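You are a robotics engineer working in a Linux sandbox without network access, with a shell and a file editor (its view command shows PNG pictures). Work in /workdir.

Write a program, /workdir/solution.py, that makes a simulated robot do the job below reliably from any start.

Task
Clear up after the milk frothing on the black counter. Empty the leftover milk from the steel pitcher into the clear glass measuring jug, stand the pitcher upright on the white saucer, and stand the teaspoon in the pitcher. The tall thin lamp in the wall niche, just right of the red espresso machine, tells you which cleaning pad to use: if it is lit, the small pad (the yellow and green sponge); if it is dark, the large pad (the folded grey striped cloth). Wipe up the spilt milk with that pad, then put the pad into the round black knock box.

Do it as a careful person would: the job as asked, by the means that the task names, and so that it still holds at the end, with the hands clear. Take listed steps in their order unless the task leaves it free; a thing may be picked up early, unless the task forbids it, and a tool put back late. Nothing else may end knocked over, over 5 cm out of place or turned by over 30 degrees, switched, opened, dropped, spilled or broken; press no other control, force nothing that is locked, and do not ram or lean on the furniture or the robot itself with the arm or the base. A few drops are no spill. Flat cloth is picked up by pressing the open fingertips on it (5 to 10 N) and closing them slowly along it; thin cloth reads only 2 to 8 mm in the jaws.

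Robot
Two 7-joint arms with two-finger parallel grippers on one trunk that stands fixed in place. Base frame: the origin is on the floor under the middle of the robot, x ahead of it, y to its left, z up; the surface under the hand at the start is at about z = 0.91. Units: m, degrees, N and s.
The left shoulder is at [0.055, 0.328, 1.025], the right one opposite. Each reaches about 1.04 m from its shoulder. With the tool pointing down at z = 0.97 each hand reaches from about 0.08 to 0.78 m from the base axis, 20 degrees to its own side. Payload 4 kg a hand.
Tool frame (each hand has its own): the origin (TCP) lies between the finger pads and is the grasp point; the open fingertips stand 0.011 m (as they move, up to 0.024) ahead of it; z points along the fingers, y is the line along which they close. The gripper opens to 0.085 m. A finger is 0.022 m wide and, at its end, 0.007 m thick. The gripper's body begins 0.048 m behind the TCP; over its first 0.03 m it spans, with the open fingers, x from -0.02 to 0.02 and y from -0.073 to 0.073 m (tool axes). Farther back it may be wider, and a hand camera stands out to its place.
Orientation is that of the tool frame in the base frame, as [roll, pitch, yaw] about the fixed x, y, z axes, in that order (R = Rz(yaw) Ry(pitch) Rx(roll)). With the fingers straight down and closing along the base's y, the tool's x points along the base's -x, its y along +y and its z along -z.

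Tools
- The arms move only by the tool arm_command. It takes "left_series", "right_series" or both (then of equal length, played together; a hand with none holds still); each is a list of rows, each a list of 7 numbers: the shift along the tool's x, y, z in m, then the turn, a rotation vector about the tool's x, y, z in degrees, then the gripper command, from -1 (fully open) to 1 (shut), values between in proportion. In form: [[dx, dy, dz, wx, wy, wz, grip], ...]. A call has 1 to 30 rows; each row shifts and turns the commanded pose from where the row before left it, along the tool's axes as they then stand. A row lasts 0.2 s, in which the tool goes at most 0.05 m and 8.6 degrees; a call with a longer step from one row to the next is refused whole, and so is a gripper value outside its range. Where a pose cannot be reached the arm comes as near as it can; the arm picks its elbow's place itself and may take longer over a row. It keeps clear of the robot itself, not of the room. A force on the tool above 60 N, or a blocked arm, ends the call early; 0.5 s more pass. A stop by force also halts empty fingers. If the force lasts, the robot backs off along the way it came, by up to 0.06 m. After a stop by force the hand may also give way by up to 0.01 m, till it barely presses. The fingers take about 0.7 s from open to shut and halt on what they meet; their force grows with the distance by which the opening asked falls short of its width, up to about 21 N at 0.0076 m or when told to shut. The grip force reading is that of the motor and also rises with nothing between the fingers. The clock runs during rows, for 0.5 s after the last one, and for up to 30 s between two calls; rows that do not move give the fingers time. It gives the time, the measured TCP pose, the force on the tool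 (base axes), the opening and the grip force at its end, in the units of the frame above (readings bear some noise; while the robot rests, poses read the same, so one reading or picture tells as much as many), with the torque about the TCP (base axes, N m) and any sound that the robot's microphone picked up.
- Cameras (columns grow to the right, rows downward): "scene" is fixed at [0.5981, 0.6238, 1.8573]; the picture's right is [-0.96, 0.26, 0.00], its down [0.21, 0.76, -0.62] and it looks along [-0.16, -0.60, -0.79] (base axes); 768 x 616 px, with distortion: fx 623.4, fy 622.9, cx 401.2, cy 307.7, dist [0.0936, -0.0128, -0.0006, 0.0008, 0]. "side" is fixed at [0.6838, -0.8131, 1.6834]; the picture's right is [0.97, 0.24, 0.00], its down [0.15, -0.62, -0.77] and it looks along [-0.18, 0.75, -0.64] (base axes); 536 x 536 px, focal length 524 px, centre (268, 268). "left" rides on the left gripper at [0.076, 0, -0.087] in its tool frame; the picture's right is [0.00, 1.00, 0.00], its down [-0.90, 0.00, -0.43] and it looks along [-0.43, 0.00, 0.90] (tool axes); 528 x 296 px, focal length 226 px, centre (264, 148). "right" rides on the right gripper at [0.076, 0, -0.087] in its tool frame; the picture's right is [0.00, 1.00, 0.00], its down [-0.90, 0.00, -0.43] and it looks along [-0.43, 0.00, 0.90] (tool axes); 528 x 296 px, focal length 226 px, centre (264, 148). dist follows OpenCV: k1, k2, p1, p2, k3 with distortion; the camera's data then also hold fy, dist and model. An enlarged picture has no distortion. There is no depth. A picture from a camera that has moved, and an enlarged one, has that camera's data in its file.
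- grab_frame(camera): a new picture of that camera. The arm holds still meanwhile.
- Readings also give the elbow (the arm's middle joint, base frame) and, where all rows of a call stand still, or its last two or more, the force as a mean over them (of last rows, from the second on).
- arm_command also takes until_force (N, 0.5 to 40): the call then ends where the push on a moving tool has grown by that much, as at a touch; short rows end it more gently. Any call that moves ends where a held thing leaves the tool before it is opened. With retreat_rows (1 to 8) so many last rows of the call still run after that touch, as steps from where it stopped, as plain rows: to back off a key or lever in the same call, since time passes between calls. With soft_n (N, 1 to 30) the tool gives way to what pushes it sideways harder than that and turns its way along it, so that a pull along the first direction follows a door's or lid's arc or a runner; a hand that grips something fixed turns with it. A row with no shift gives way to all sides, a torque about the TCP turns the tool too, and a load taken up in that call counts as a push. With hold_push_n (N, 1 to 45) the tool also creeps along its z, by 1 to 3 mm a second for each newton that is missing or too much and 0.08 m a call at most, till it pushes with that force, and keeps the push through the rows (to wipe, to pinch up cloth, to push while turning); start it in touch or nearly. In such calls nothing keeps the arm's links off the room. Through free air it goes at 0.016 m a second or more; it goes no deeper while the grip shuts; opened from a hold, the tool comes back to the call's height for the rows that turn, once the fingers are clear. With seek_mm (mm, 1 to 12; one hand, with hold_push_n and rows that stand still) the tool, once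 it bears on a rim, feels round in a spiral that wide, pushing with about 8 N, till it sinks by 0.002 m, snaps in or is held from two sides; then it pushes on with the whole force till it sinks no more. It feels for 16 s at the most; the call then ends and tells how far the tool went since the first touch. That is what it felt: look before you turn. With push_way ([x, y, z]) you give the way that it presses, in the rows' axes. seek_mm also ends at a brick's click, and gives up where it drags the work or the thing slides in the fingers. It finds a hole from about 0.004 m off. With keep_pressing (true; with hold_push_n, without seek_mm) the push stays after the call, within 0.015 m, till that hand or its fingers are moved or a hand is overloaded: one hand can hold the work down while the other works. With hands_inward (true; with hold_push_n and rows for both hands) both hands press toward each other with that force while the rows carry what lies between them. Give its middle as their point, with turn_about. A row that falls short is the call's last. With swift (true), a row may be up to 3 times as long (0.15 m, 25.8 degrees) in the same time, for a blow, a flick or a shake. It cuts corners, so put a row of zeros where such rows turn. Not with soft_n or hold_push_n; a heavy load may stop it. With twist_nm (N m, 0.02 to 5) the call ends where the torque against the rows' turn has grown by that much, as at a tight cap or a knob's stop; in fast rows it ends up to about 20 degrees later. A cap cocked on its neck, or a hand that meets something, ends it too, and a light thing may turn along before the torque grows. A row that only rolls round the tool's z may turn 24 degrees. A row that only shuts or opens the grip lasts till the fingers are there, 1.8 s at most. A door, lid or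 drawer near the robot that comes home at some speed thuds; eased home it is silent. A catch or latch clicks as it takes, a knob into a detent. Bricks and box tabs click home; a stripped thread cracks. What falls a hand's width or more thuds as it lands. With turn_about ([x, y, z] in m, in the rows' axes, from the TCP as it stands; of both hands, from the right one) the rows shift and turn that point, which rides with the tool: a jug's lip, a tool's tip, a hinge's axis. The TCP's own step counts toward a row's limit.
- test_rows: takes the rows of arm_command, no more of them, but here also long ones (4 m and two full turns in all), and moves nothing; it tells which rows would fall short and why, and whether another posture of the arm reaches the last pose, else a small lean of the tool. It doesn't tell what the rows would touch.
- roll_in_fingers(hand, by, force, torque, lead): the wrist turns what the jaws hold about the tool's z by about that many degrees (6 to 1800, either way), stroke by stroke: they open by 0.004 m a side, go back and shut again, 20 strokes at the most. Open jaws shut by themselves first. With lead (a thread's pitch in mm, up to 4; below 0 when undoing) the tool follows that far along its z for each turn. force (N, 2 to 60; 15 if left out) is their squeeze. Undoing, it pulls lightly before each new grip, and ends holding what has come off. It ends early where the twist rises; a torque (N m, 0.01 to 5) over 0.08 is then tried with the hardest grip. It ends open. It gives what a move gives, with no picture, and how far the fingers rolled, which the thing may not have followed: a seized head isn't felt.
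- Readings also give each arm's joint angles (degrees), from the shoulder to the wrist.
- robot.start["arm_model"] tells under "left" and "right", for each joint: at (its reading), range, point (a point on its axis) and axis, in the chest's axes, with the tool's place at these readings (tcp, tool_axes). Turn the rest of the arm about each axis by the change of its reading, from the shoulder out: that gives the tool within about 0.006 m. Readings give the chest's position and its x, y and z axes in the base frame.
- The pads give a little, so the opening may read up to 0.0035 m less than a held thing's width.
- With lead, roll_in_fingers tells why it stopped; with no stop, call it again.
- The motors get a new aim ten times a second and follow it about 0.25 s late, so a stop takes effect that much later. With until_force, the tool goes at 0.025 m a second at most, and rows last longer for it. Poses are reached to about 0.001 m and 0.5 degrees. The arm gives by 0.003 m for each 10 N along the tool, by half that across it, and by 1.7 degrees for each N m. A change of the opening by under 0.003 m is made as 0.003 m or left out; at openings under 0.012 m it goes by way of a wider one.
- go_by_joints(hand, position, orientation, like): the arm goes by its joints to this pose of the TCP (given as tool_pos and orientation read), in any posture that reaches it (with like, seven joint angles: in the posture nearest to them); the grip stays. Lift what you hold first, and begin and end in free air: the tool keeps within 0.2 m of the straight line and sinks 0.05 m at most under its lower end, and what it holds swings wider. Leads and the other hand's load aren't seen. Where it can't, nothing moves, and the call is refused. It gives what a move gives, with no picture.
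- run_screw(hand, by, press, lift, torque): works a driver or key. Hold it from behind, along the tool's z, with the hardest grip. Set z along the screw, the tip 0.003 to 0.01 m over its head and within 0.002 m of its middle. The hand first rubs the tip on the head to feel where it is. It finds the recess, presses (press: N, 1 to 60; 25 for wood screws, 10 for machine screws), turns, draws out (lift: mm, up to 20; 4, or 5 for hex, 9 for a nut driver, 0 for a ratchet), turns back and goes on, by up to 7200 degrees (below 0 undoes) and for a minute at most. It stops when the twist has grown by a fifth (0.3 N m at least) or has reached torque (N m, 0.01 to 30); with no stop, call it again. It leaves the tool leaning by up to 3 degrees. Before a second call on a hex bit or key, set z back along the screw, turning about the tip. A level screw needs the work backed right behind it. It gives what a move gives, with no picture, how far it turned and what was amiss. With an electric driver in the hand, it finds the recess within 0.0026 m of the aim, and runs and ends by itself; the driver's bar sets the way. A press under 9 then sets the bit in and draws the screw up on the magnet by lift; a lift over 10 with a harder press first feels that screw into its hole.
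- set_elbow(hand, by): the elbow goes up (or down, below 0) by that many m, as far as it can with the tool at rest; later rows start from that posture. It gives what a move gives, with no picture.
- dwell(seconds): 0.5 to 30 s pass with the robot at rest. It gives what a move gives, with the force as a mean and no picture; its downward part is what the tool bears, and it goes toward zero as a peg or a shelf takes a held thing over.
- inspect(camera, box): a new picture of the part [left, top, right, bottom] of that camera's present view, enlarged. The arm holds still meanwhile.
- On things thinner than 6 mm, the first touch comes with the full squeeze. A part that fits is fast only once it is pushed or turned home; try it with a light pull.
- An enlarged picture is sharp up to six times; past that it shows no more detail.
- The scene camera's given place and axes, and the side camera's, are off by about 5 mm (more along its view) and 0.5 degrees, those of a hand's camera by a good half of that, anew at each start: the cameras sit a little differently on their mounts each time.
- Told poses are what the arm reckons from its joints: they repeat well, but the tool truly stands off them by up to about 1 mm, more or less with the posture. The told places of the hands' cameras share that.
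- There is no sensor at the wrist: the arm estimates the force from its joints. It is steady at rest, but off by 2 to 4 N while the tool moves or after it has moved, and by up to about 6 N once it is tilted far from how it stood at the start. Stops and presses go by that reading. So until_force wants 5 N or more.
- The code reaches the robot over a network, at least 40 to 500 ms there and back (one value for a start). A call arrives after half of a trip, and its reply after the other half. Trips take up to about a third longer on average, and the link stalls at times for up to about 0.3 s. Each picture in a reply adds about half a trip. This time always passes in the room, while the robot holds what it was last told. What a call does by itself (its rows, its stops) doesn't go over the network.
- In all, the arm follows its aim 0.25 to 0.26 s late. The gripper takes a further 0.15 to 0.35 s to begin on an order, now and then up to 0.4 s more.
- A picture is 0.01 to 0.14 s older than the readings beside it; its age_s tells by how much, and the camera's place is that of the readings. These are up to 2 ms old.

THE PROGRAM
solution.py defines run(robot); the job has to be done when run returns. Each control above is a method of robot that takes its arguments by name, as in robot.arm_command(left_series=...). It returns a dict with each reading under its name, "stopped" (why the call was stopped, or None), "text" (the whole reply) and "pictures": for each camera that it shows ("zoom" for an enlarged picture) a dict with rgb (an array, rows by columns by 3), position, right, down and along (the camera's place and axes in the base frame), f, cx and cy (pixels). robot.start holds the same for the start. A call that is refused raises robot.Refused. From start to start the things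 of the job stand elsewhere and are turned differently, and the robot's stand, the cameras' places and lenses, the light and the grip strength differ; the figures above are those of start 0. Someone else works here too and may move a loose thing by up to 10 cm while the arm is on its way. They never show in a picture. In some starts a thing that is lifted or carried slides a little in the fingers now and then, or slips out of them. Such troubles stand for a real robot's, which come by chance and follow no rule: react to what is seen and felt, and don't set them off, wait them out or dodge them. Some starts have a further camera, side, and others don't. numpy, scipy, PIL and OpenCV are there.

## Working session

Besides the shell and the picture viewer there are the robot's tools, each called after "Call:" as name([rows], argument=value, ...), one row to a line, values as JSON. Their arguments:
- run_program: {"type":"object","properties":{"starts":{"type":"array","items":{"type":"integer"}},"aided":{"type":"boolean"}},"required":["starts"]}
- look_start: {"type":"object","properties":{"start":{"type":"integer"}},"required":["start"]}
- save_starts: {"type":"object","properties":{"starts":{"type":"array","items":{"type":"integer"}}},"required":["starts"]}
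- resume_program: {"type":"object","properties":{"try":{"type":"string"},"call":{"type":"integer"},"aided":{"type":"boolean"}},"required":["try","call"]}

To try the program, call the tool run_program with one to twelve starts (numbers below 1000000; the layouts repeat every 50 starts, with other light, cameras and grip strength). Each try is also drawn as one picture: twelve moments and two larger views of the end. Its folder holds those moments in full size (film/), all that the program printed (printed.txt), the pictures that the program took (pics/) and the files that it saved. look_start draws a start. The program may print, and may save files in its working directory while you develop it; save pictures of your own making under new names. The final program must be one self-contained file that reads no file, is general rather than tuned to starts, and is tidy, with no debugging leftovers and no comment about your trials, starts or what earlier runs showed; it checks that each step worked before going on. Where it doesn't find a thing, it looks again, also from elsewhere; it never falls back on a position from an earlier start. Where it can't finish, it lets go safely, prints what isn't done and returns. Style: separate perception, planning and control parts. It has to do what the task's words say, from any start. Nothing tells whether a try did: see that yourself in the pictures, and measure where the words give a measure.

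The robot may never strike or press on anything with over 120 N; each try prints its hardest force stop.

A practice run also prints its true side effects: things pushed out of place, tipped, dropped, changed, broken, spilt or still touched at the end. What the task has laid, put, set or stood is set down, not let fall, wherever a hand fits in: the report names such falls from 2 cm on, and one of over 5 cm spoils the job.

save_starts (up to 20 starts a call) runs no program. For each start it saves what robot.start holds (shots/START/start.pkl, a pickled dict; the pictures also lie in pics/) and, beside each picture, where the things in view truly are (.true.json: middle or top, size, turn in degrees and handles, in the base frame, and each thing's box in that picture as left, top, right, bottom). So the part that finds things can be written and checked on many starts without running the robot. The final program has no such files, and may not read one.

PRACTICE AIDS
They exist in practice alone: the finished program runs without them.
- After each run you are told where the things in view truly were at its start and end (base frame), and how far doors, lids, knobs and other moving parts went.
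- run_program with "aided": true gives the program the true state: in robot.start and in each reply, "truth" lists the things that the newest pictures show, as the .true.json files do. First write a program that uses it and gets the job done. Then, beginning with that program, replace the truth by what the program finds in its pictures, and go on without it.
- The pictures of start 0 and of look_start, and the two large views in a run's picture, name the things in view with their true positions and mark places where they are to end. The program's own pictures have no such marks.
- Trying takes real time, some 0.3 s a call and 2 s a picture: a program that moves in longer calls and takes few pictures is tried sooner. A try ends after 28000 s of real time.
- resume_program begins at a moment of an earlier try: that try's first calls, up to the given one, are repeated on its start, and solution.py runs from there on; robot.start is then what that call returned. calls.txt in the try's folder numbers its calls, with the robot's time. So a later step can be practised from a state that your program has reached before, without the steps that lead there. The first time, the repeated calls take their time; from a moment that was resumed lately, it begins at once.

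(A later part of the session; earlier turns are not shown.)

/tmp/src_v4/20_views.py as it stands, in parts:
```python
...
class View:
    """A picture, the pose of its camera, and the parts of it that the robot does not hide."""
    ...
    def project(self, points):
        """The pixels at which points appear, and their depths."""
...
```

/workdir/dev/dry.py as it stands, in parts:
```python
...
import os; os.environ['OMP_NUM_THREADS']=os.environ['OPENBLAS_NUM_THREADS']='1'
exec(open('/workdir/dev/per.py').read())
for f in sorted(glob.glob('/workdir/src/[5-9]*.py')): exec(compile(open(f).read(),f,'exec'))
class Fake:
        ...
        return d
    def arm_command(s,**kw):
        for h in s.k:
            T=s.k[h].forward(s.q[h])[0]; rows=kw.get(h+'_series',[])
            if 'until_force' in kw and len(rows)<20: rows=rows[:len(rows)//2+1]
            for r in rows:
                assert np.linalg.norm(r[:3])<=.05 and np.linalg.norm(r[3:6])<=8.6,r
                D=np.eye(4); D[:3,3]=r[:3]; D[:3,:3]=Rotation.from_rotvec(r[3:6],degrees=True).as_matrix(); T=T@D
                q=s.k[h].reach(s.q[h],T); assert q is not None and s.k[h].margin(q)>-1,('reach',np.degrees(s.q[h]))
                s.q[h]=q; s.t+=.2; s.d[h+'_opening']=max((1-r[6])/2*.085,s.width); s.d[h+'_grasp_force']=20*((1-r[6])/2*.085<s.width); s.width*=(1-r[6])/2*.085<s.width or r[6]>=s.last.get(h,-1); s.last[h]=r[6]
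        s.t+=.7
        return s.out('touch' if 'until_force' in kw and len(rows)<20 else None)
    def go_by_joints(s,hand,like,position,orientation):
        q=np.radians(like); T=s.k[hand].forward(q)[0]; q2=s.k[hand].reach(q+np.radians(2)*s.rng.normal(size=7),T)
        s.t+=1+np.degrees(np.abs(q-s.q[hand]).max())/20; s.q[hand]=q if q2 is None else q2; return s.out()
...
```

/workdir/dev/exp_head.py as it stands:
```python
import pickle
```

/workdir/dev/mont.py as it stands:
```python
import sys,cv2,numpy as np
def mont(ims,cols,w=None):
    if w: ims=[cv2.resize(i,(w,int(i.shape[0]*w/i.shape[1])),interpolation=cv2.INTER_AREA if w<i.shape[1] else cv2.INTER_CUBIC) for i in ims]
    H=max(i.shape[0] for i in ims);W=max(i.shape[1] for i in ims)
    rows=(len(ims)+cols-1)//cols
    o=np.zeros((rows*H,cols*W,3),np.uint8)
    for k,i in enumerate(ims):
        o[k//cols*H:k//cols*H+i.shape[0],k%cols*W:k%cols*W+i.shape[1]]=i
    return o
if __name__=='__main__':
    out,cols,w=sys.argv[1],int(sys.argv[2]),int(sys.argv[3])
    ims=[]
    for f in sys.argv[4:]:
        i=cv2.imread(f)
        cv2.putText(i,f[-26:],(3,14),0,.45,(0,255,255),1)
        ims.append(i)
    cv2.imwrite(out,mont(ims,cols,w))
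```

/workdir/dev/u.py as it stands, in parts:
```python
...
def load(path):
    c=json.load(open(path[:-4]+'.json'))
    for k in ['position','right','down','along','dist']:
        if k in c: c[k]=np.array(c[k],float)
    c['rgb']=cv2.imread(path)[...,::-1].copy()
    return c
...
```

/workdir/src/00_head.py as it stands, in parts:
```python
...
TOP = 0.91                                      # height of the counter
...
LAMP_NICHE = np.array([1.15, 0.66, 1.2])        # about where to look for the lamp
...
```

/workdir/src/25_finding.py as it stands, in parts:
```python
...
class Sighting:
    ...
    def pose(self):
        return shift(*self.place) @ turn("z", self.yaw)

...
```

View /workdir/dev/m.png

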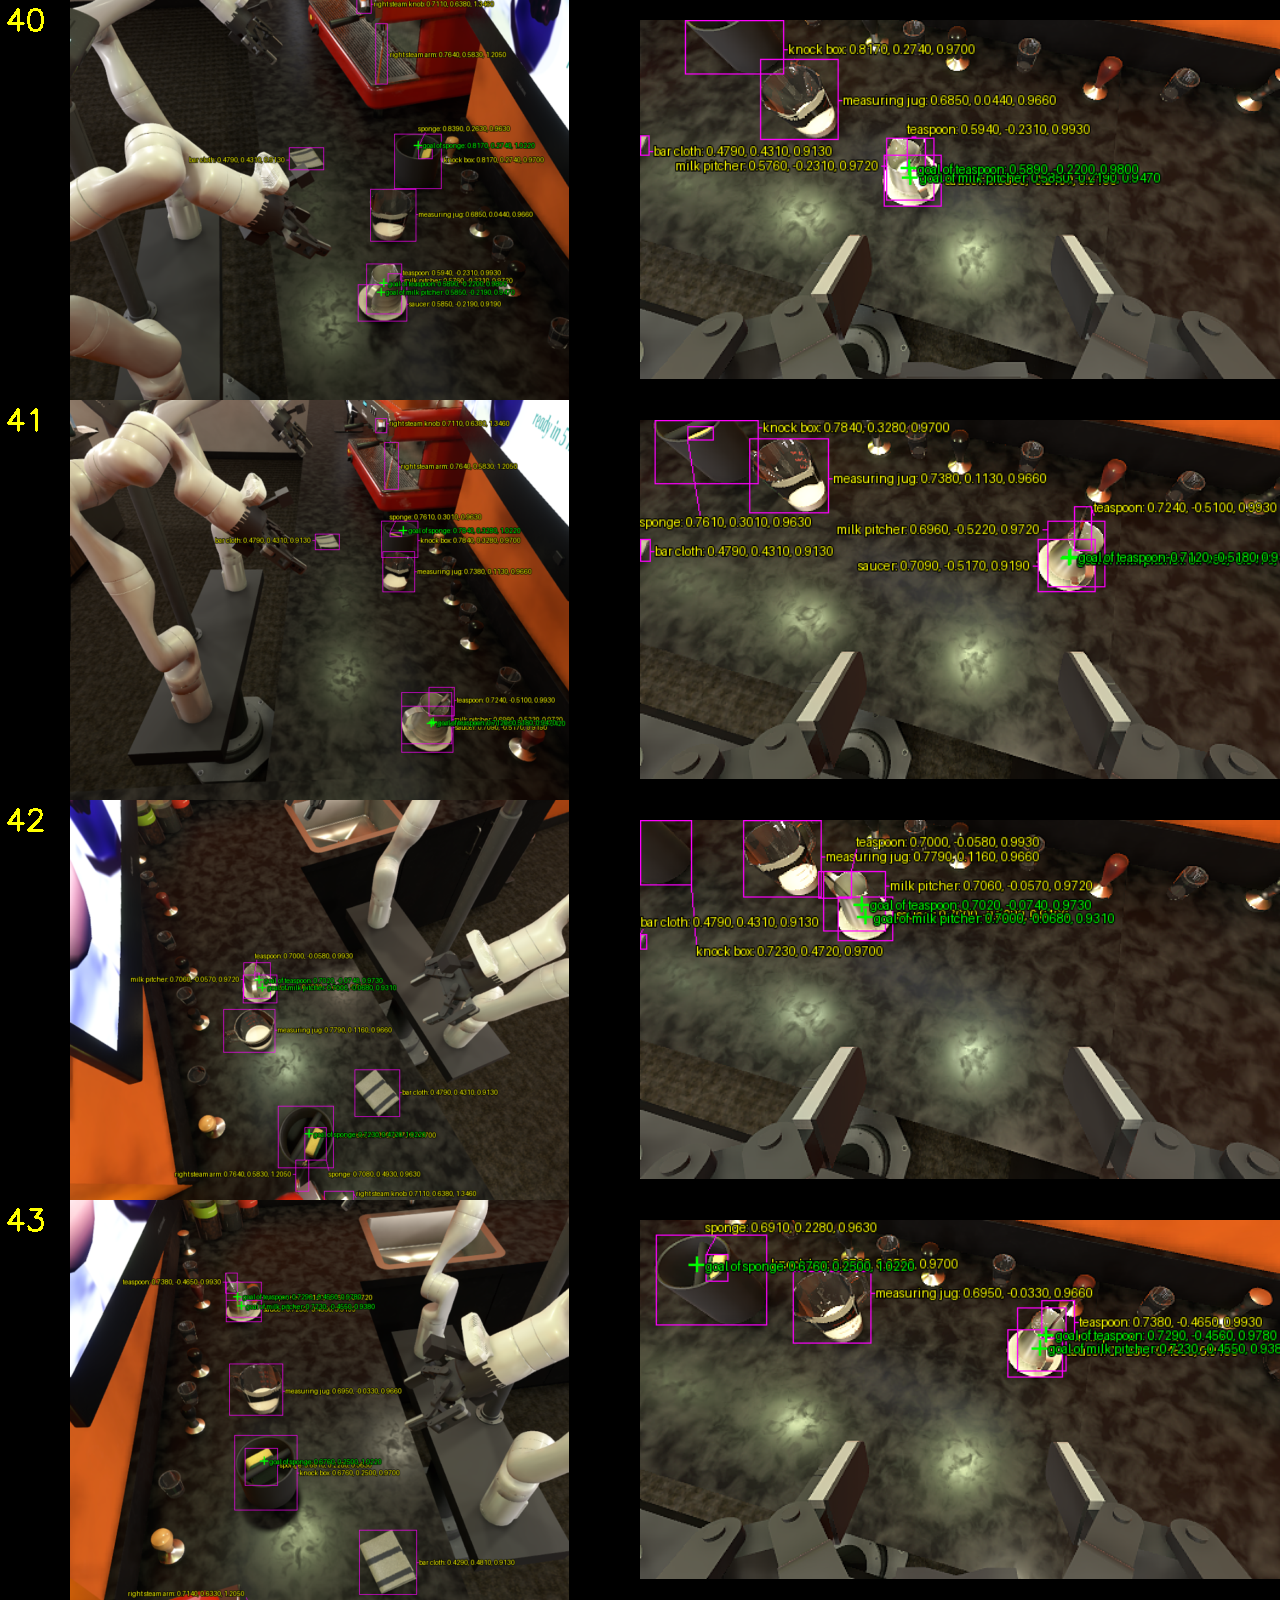

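View /workdir/dev/m2.png

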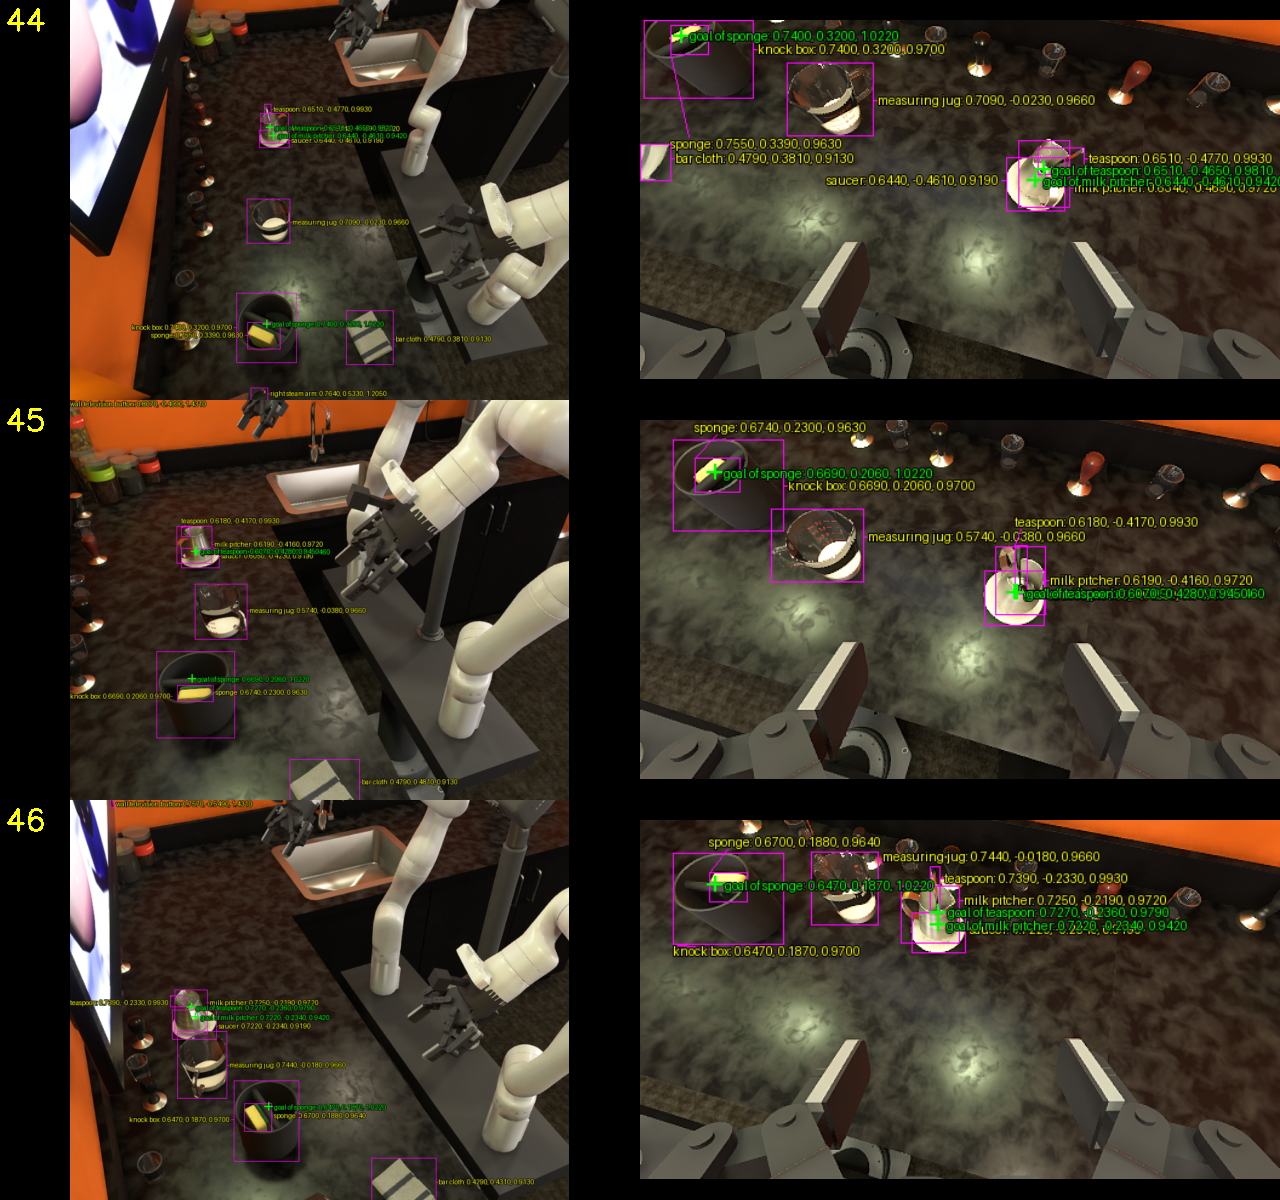

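View /workdir/dev/m3.png

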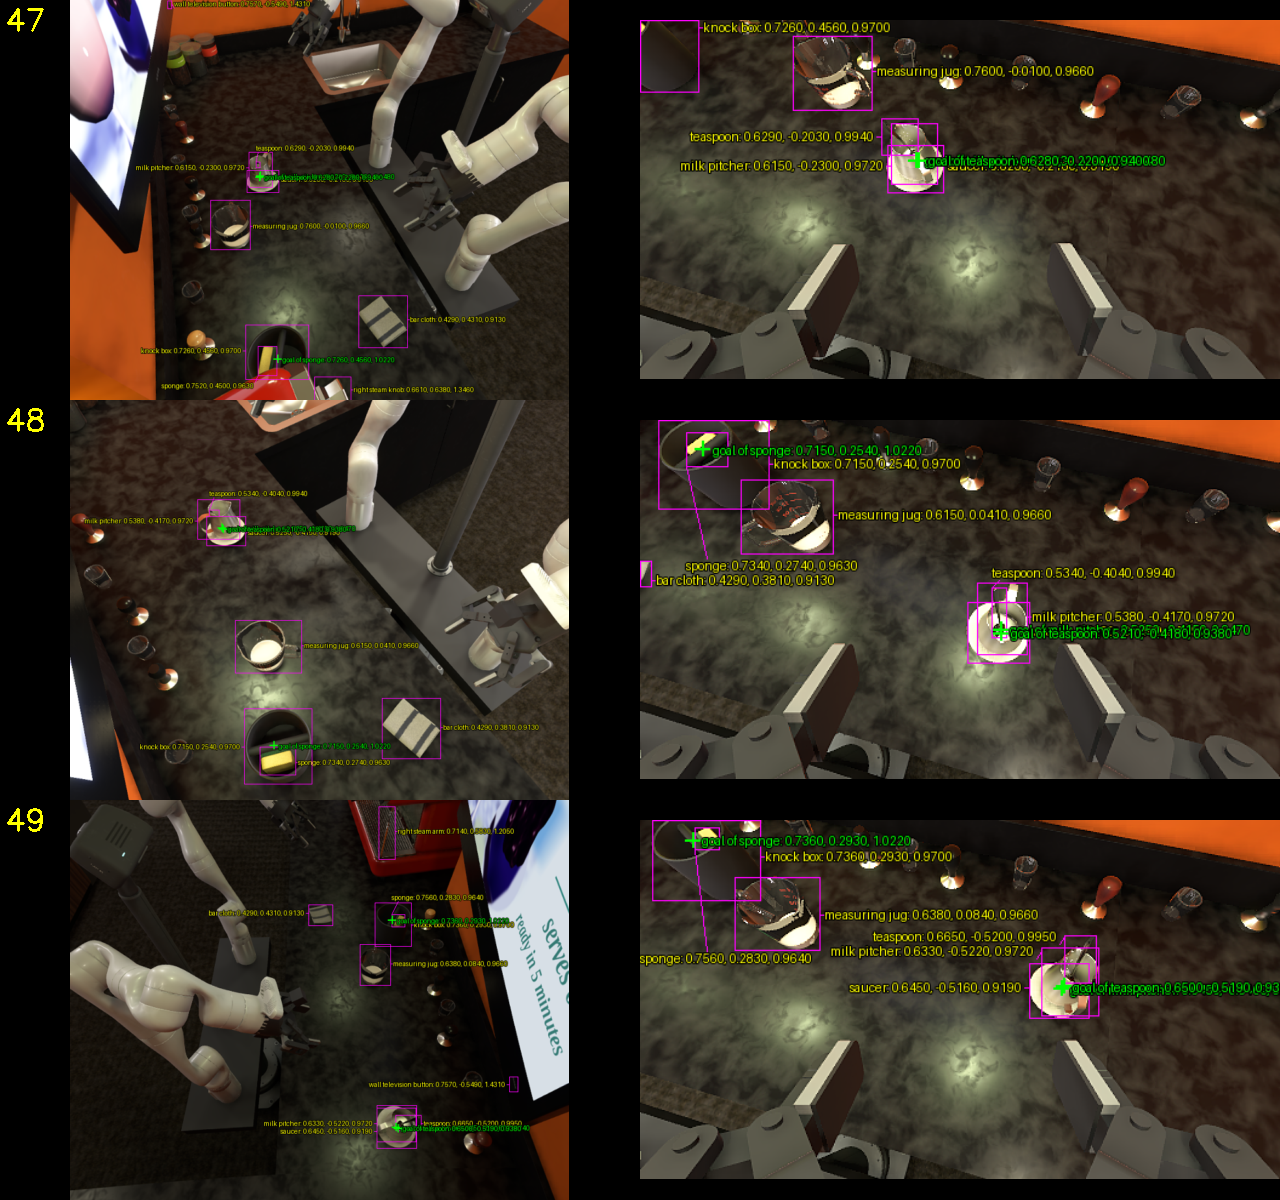

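```bash
cd /workdir; cat > dev/final_check.py <<'E'
exec(open('/workdir/dev/per.py').read())
END={40:((.585,-.219),(.479,.431)),41:((.709,-.517),(.479,.431)),42:((.7,-.068),(.479,.431)),43:((.723,-.455),(.429,.481)),44:((.644,-.461),(.479,.381)),45:((.605,-.423),(.479,.481)),46:((.722,-.234),(.429,.431)),47:((.623,-.216),(.429,.431)),48:((.525,-.415),(.429,.381)),49:((.645,-.516),(.429,.431))}
cells=[]
def crop(v,p,r):
    px,d=v.project(p); h=v.focal[0]*r/d
    M=np.array([[100/h,0,100-px[0]*100/h],[0,100/h,100-px[1]*100/h]]); return cv2.warpAffine(v.rgb[...,::-1].copy(),M,(200,200),flags=cv2.INTER_CUBIC)
for s,(sa,cl) in END.items():
    Z=[]
    for f in sorted(glob.glob(f'runs/032_start{s}/pics/*_zoom.png')):
        j=json.load(open(f[:-4]+'.json')); j['rgb']=cv2.imread(f)[...,::-1].copy(); Z.append(View('z',j,np.eye(4),[np.array([[0,0,-5,.01],[0,0,-5.01,.01]])]))
    def aimed(p): return [v for v in Z if np.linalg.norm((v.project(p)[0]-v.size/2)/v.size)<.12]
    top=np.r_[sa,TOP+.09]; spill=np.r_[np.array(cl)+(.02,-.362),TOP]
    steep=lambda v,p:(v.pose[2,3]-p[2])/np.linalg.norm(v.pose[:3,3]-p)
    A=aimed(top)[-6:]; a=max(A,key=lambda v:steep(v,top)); B=aimed(spill)
    row=[crop(Z[0],LAMP_NICHE,.22),crop(a,top,.07),crop(B[-1],spill,.08) if B else np.zeros((200,200,3),np.uint8)]
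    cv2.putText(row[0],str(s),(3,20),0,.7,(255,255,0),2); cells+=row
cv2.imwrite('dev/m.png',mont(cells,6))
E
python3 dev/final_check.py; for s in 42 45; do echo; grep -n "" runs/032_start$s/calls.txt | awk '{print $1,$2,$4}' | sed -n 85,150p | cut -d: -f2 | tr '\n' ';' | sed 's/grab_frame/g/g;s/inspect/i/g;s/arm_command/A/g;s/go_by_joints/J/g'; done
```

```text
85 161.0 g;86 163.5 i;87 163.7 i;88 166.1 A;89 168.3 A;90 172.6 J;91 176.8 J;92 179.0 J;93 181.1 A;94 181.2 g;95 181.4 g;96 181.6 g;97 181.8 g;98 184.9 i;99 185.1 i;100 185.3 i;101 185.7 g;102 185.9 g;103 186.1 g;104 186.4 g;105 189.5 i;106 189.7 i;107 189.9 i;108 195.5 J;109 195.7 g;110 195.9 g;111 196.1 g;112 196.3 g;113 200.2 i;114 200.4 i;115 200.6 i;116 203.1 A;117 205.2 A;118 207.2 A;119 209.0 A;120 210.2 A;121 212.6 A;122 214.1 A;123 215.9 A;124 219.7 J;125 221.7 A;126 221.9 g;127 222.1 g;128 222.4 g;129 222.7 g;130 225.5 g;131 225.7 g;132 225.9 g;133 226.2 g;134 229.9 i;135 230.1 i;136 230.4 i;137 236.7 J;138 236.8 g;139 237.0 g;140 237.2 g;141 237.4 g;142 241.5 i;143 241.7 i;144 241.9 i;145 244.4 A;146 246.4 A;147 248.5 A;148 250.2 A;149 251.4 A;150 253.8 A;
85 196.6 A;86 201.1 J;87 207.1 J;88 209.5 A;89 209.9 g;90 210.6 g;91 211.3 g;92 212.1 g;93 215.5 i;94 216.2 i;95 217.0 i;96 217.8 g;97 218.5 g;98 219.2 g;99 219.9 g;100 223.7 i;101 224.4 i;102 225.2 i;103 232.3 J;104 237.4 J;105 237.9 g;106 238.5 g;107 239.2 g;108 240.0 g;109 244.3 i;110 245.0 i;111 248.0 A;112 250.4 A;113 252.8 A;114 254.8 A;115 256.4 A;116 258.8 A;117 261.0 A;118 263.4 A;119 267.5 J;120 271.7 J;121 274.2 A;122 274.7 g;123 275.4 g;124 276.1 g;125 276.8 g;126 285.9 J;127 289.6 J;128 290.1 g;129 290.8 g;130 291.5 g;131 292.3 g;132 296.4 i;133 297.1 i;134 300.1 A;135 302.5 A;136 304.8 A;137 307.0 A;138 308.6 A;139 311.3 A;140 313.9 A;141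 317.6 J;142 320.9 J;143 321.4 g;144 322.1 g;145 322.8 g;146 323.6 g;147 326.0 i;148 328.6 A;149 335.6 A;150 336.1 g;
```

View /workdir/dev/m.png

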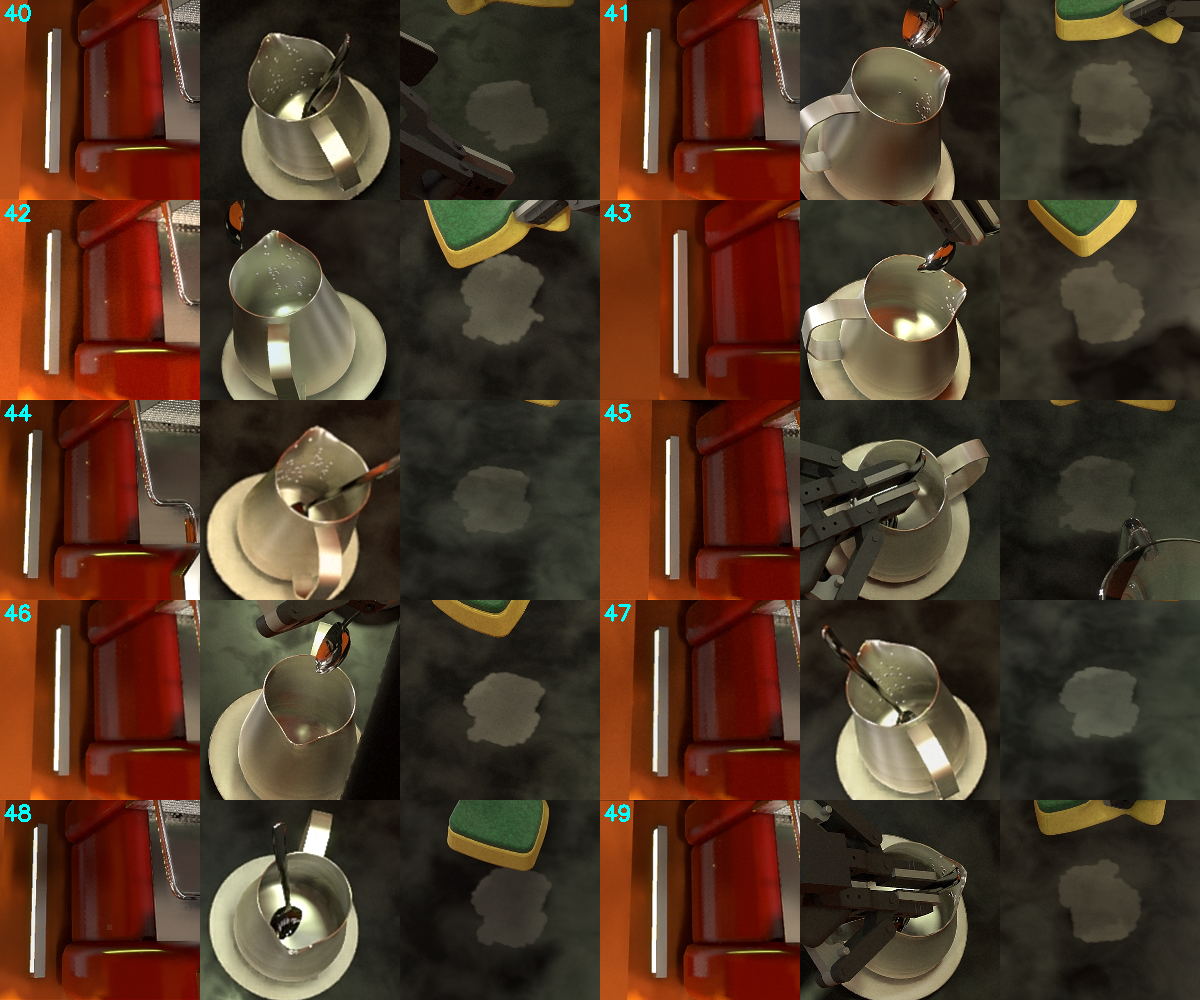

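```bash
cd /workdir; cat > dev/spoon_check.py <<'E'
exec(open('/workdir/dev/per.py').read())
cells=[]
def crop(v,p,r,w=240):
    px,d=v.project(p); h=v.focal[0]*r/d; k=w/2/h
    return cv2.warpAffine(v.rgb[...,::-1].copy(),np.array([[k,0,w/2-px[0]*k],[0,k,w/2-px[1]*k]]),(w,w),flags=cv2.INTER_CUBIC)
for s,p in ((45,(.546,-.218,TOP)),(42,(.519,-.155,TOP))):
    n=0
    for f in sorted(glob.glob(f'runs/032_start{s}/pics/*_zoom.png')):
        j=json.load(open(f[:-4]+'.json')); j['rgb']=cv2.imread(f)[...,::-1].copy(); v=View('z',j,np.eye(4),[np.array([[0,0,-5,.01],[0,0,-5.01,.01]])])
        if np.linalg.norm((v.project(np.array(p))[0]-v.size/2)/v.size)<.25 and n<10:
            c=crop(v,np.array(p),.11); cv2.drawMarker(c,(120,120),(0,255,0),0,8); cv2.putText(c,'%d %s'%(s,f.split('/')[-1][:3]),(3,16),0,.5,(0,255,255)); cells.append(c); n+=1
    while len(cells)%5: cells.append(np.zeros((240,240,3),np.uint8))
cv2.imwrite('dev/m.png',mont(cells,5))
E
python3 dev/spoon_check.py
```

```text
(no output)
```

View /workdir/dev/m.png

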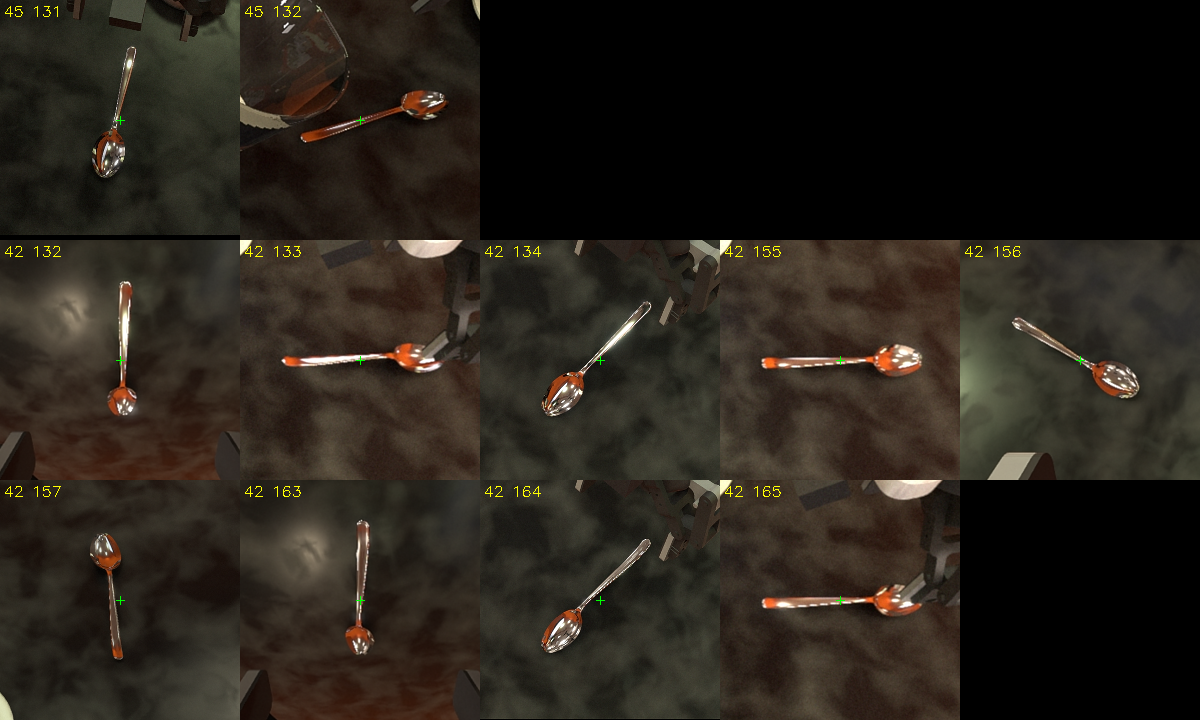

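```bash
cd /workdir; ls runs/032_start45/pics/*.png | sed 's/.*\///' | awk -F_ '$1>=126 && $1<=160' | tr '\n' ' '; cat > dev/spoon_check2.py <<'E'
exec(open('/workdir/dev/per.py').read())
cells=[]
def crop(v,p,r,w=300):
    px,d=v.project(p); h=v.focal[0]*r/d; k=w/2/h
    return cv2.warpAffine(v.rgb[...,::-1].copy(),np.array([[k,0,w/2-px[0]*k],[0,k,w/2-px[1]*k]]),(w,w),flags=cv2.INTER_CUBIC)
p=np.array((.546,-.218,TOP))
for f in sorted(glob.glob('runs/032_start45/pics/*.png')):
    n=int(f.split('/')[-1][:3])
    if 126<=n<=156 and ('scene' in f or 'side' in f or 'zoom' in f):
        j=json.load(open(f[:-4]+'.json')); j['rgb']=cv2.imread(f)[...,::-1].copy(); v=View('z',j,np.eye(4),[np.array([[0,0,-5,.01],[0,0,-5.01,.01]])])
        c=crop(v,p,.2); cv2.drawMarker(c,(150,150),(0,255,0),0,8); cv2.putText(c,f.split('/')[-1],(3,16),0,.5,(0,255,255)); cells.append(c)
cv2.imwrite('dev/m.png',mont(cells,4))
E
python3 dev/spoon_check2.py
```

```text
127_left.png 128_right.png 129_scene.png 130_side.png 131_zoom.png 132_zoom.png 146_left.png 147_right.png 148_scene.png 149_side.png 152_left.png 153_right.png 155_scene.png 156_side.png 157_zoom.png 158_zoom.png 
```

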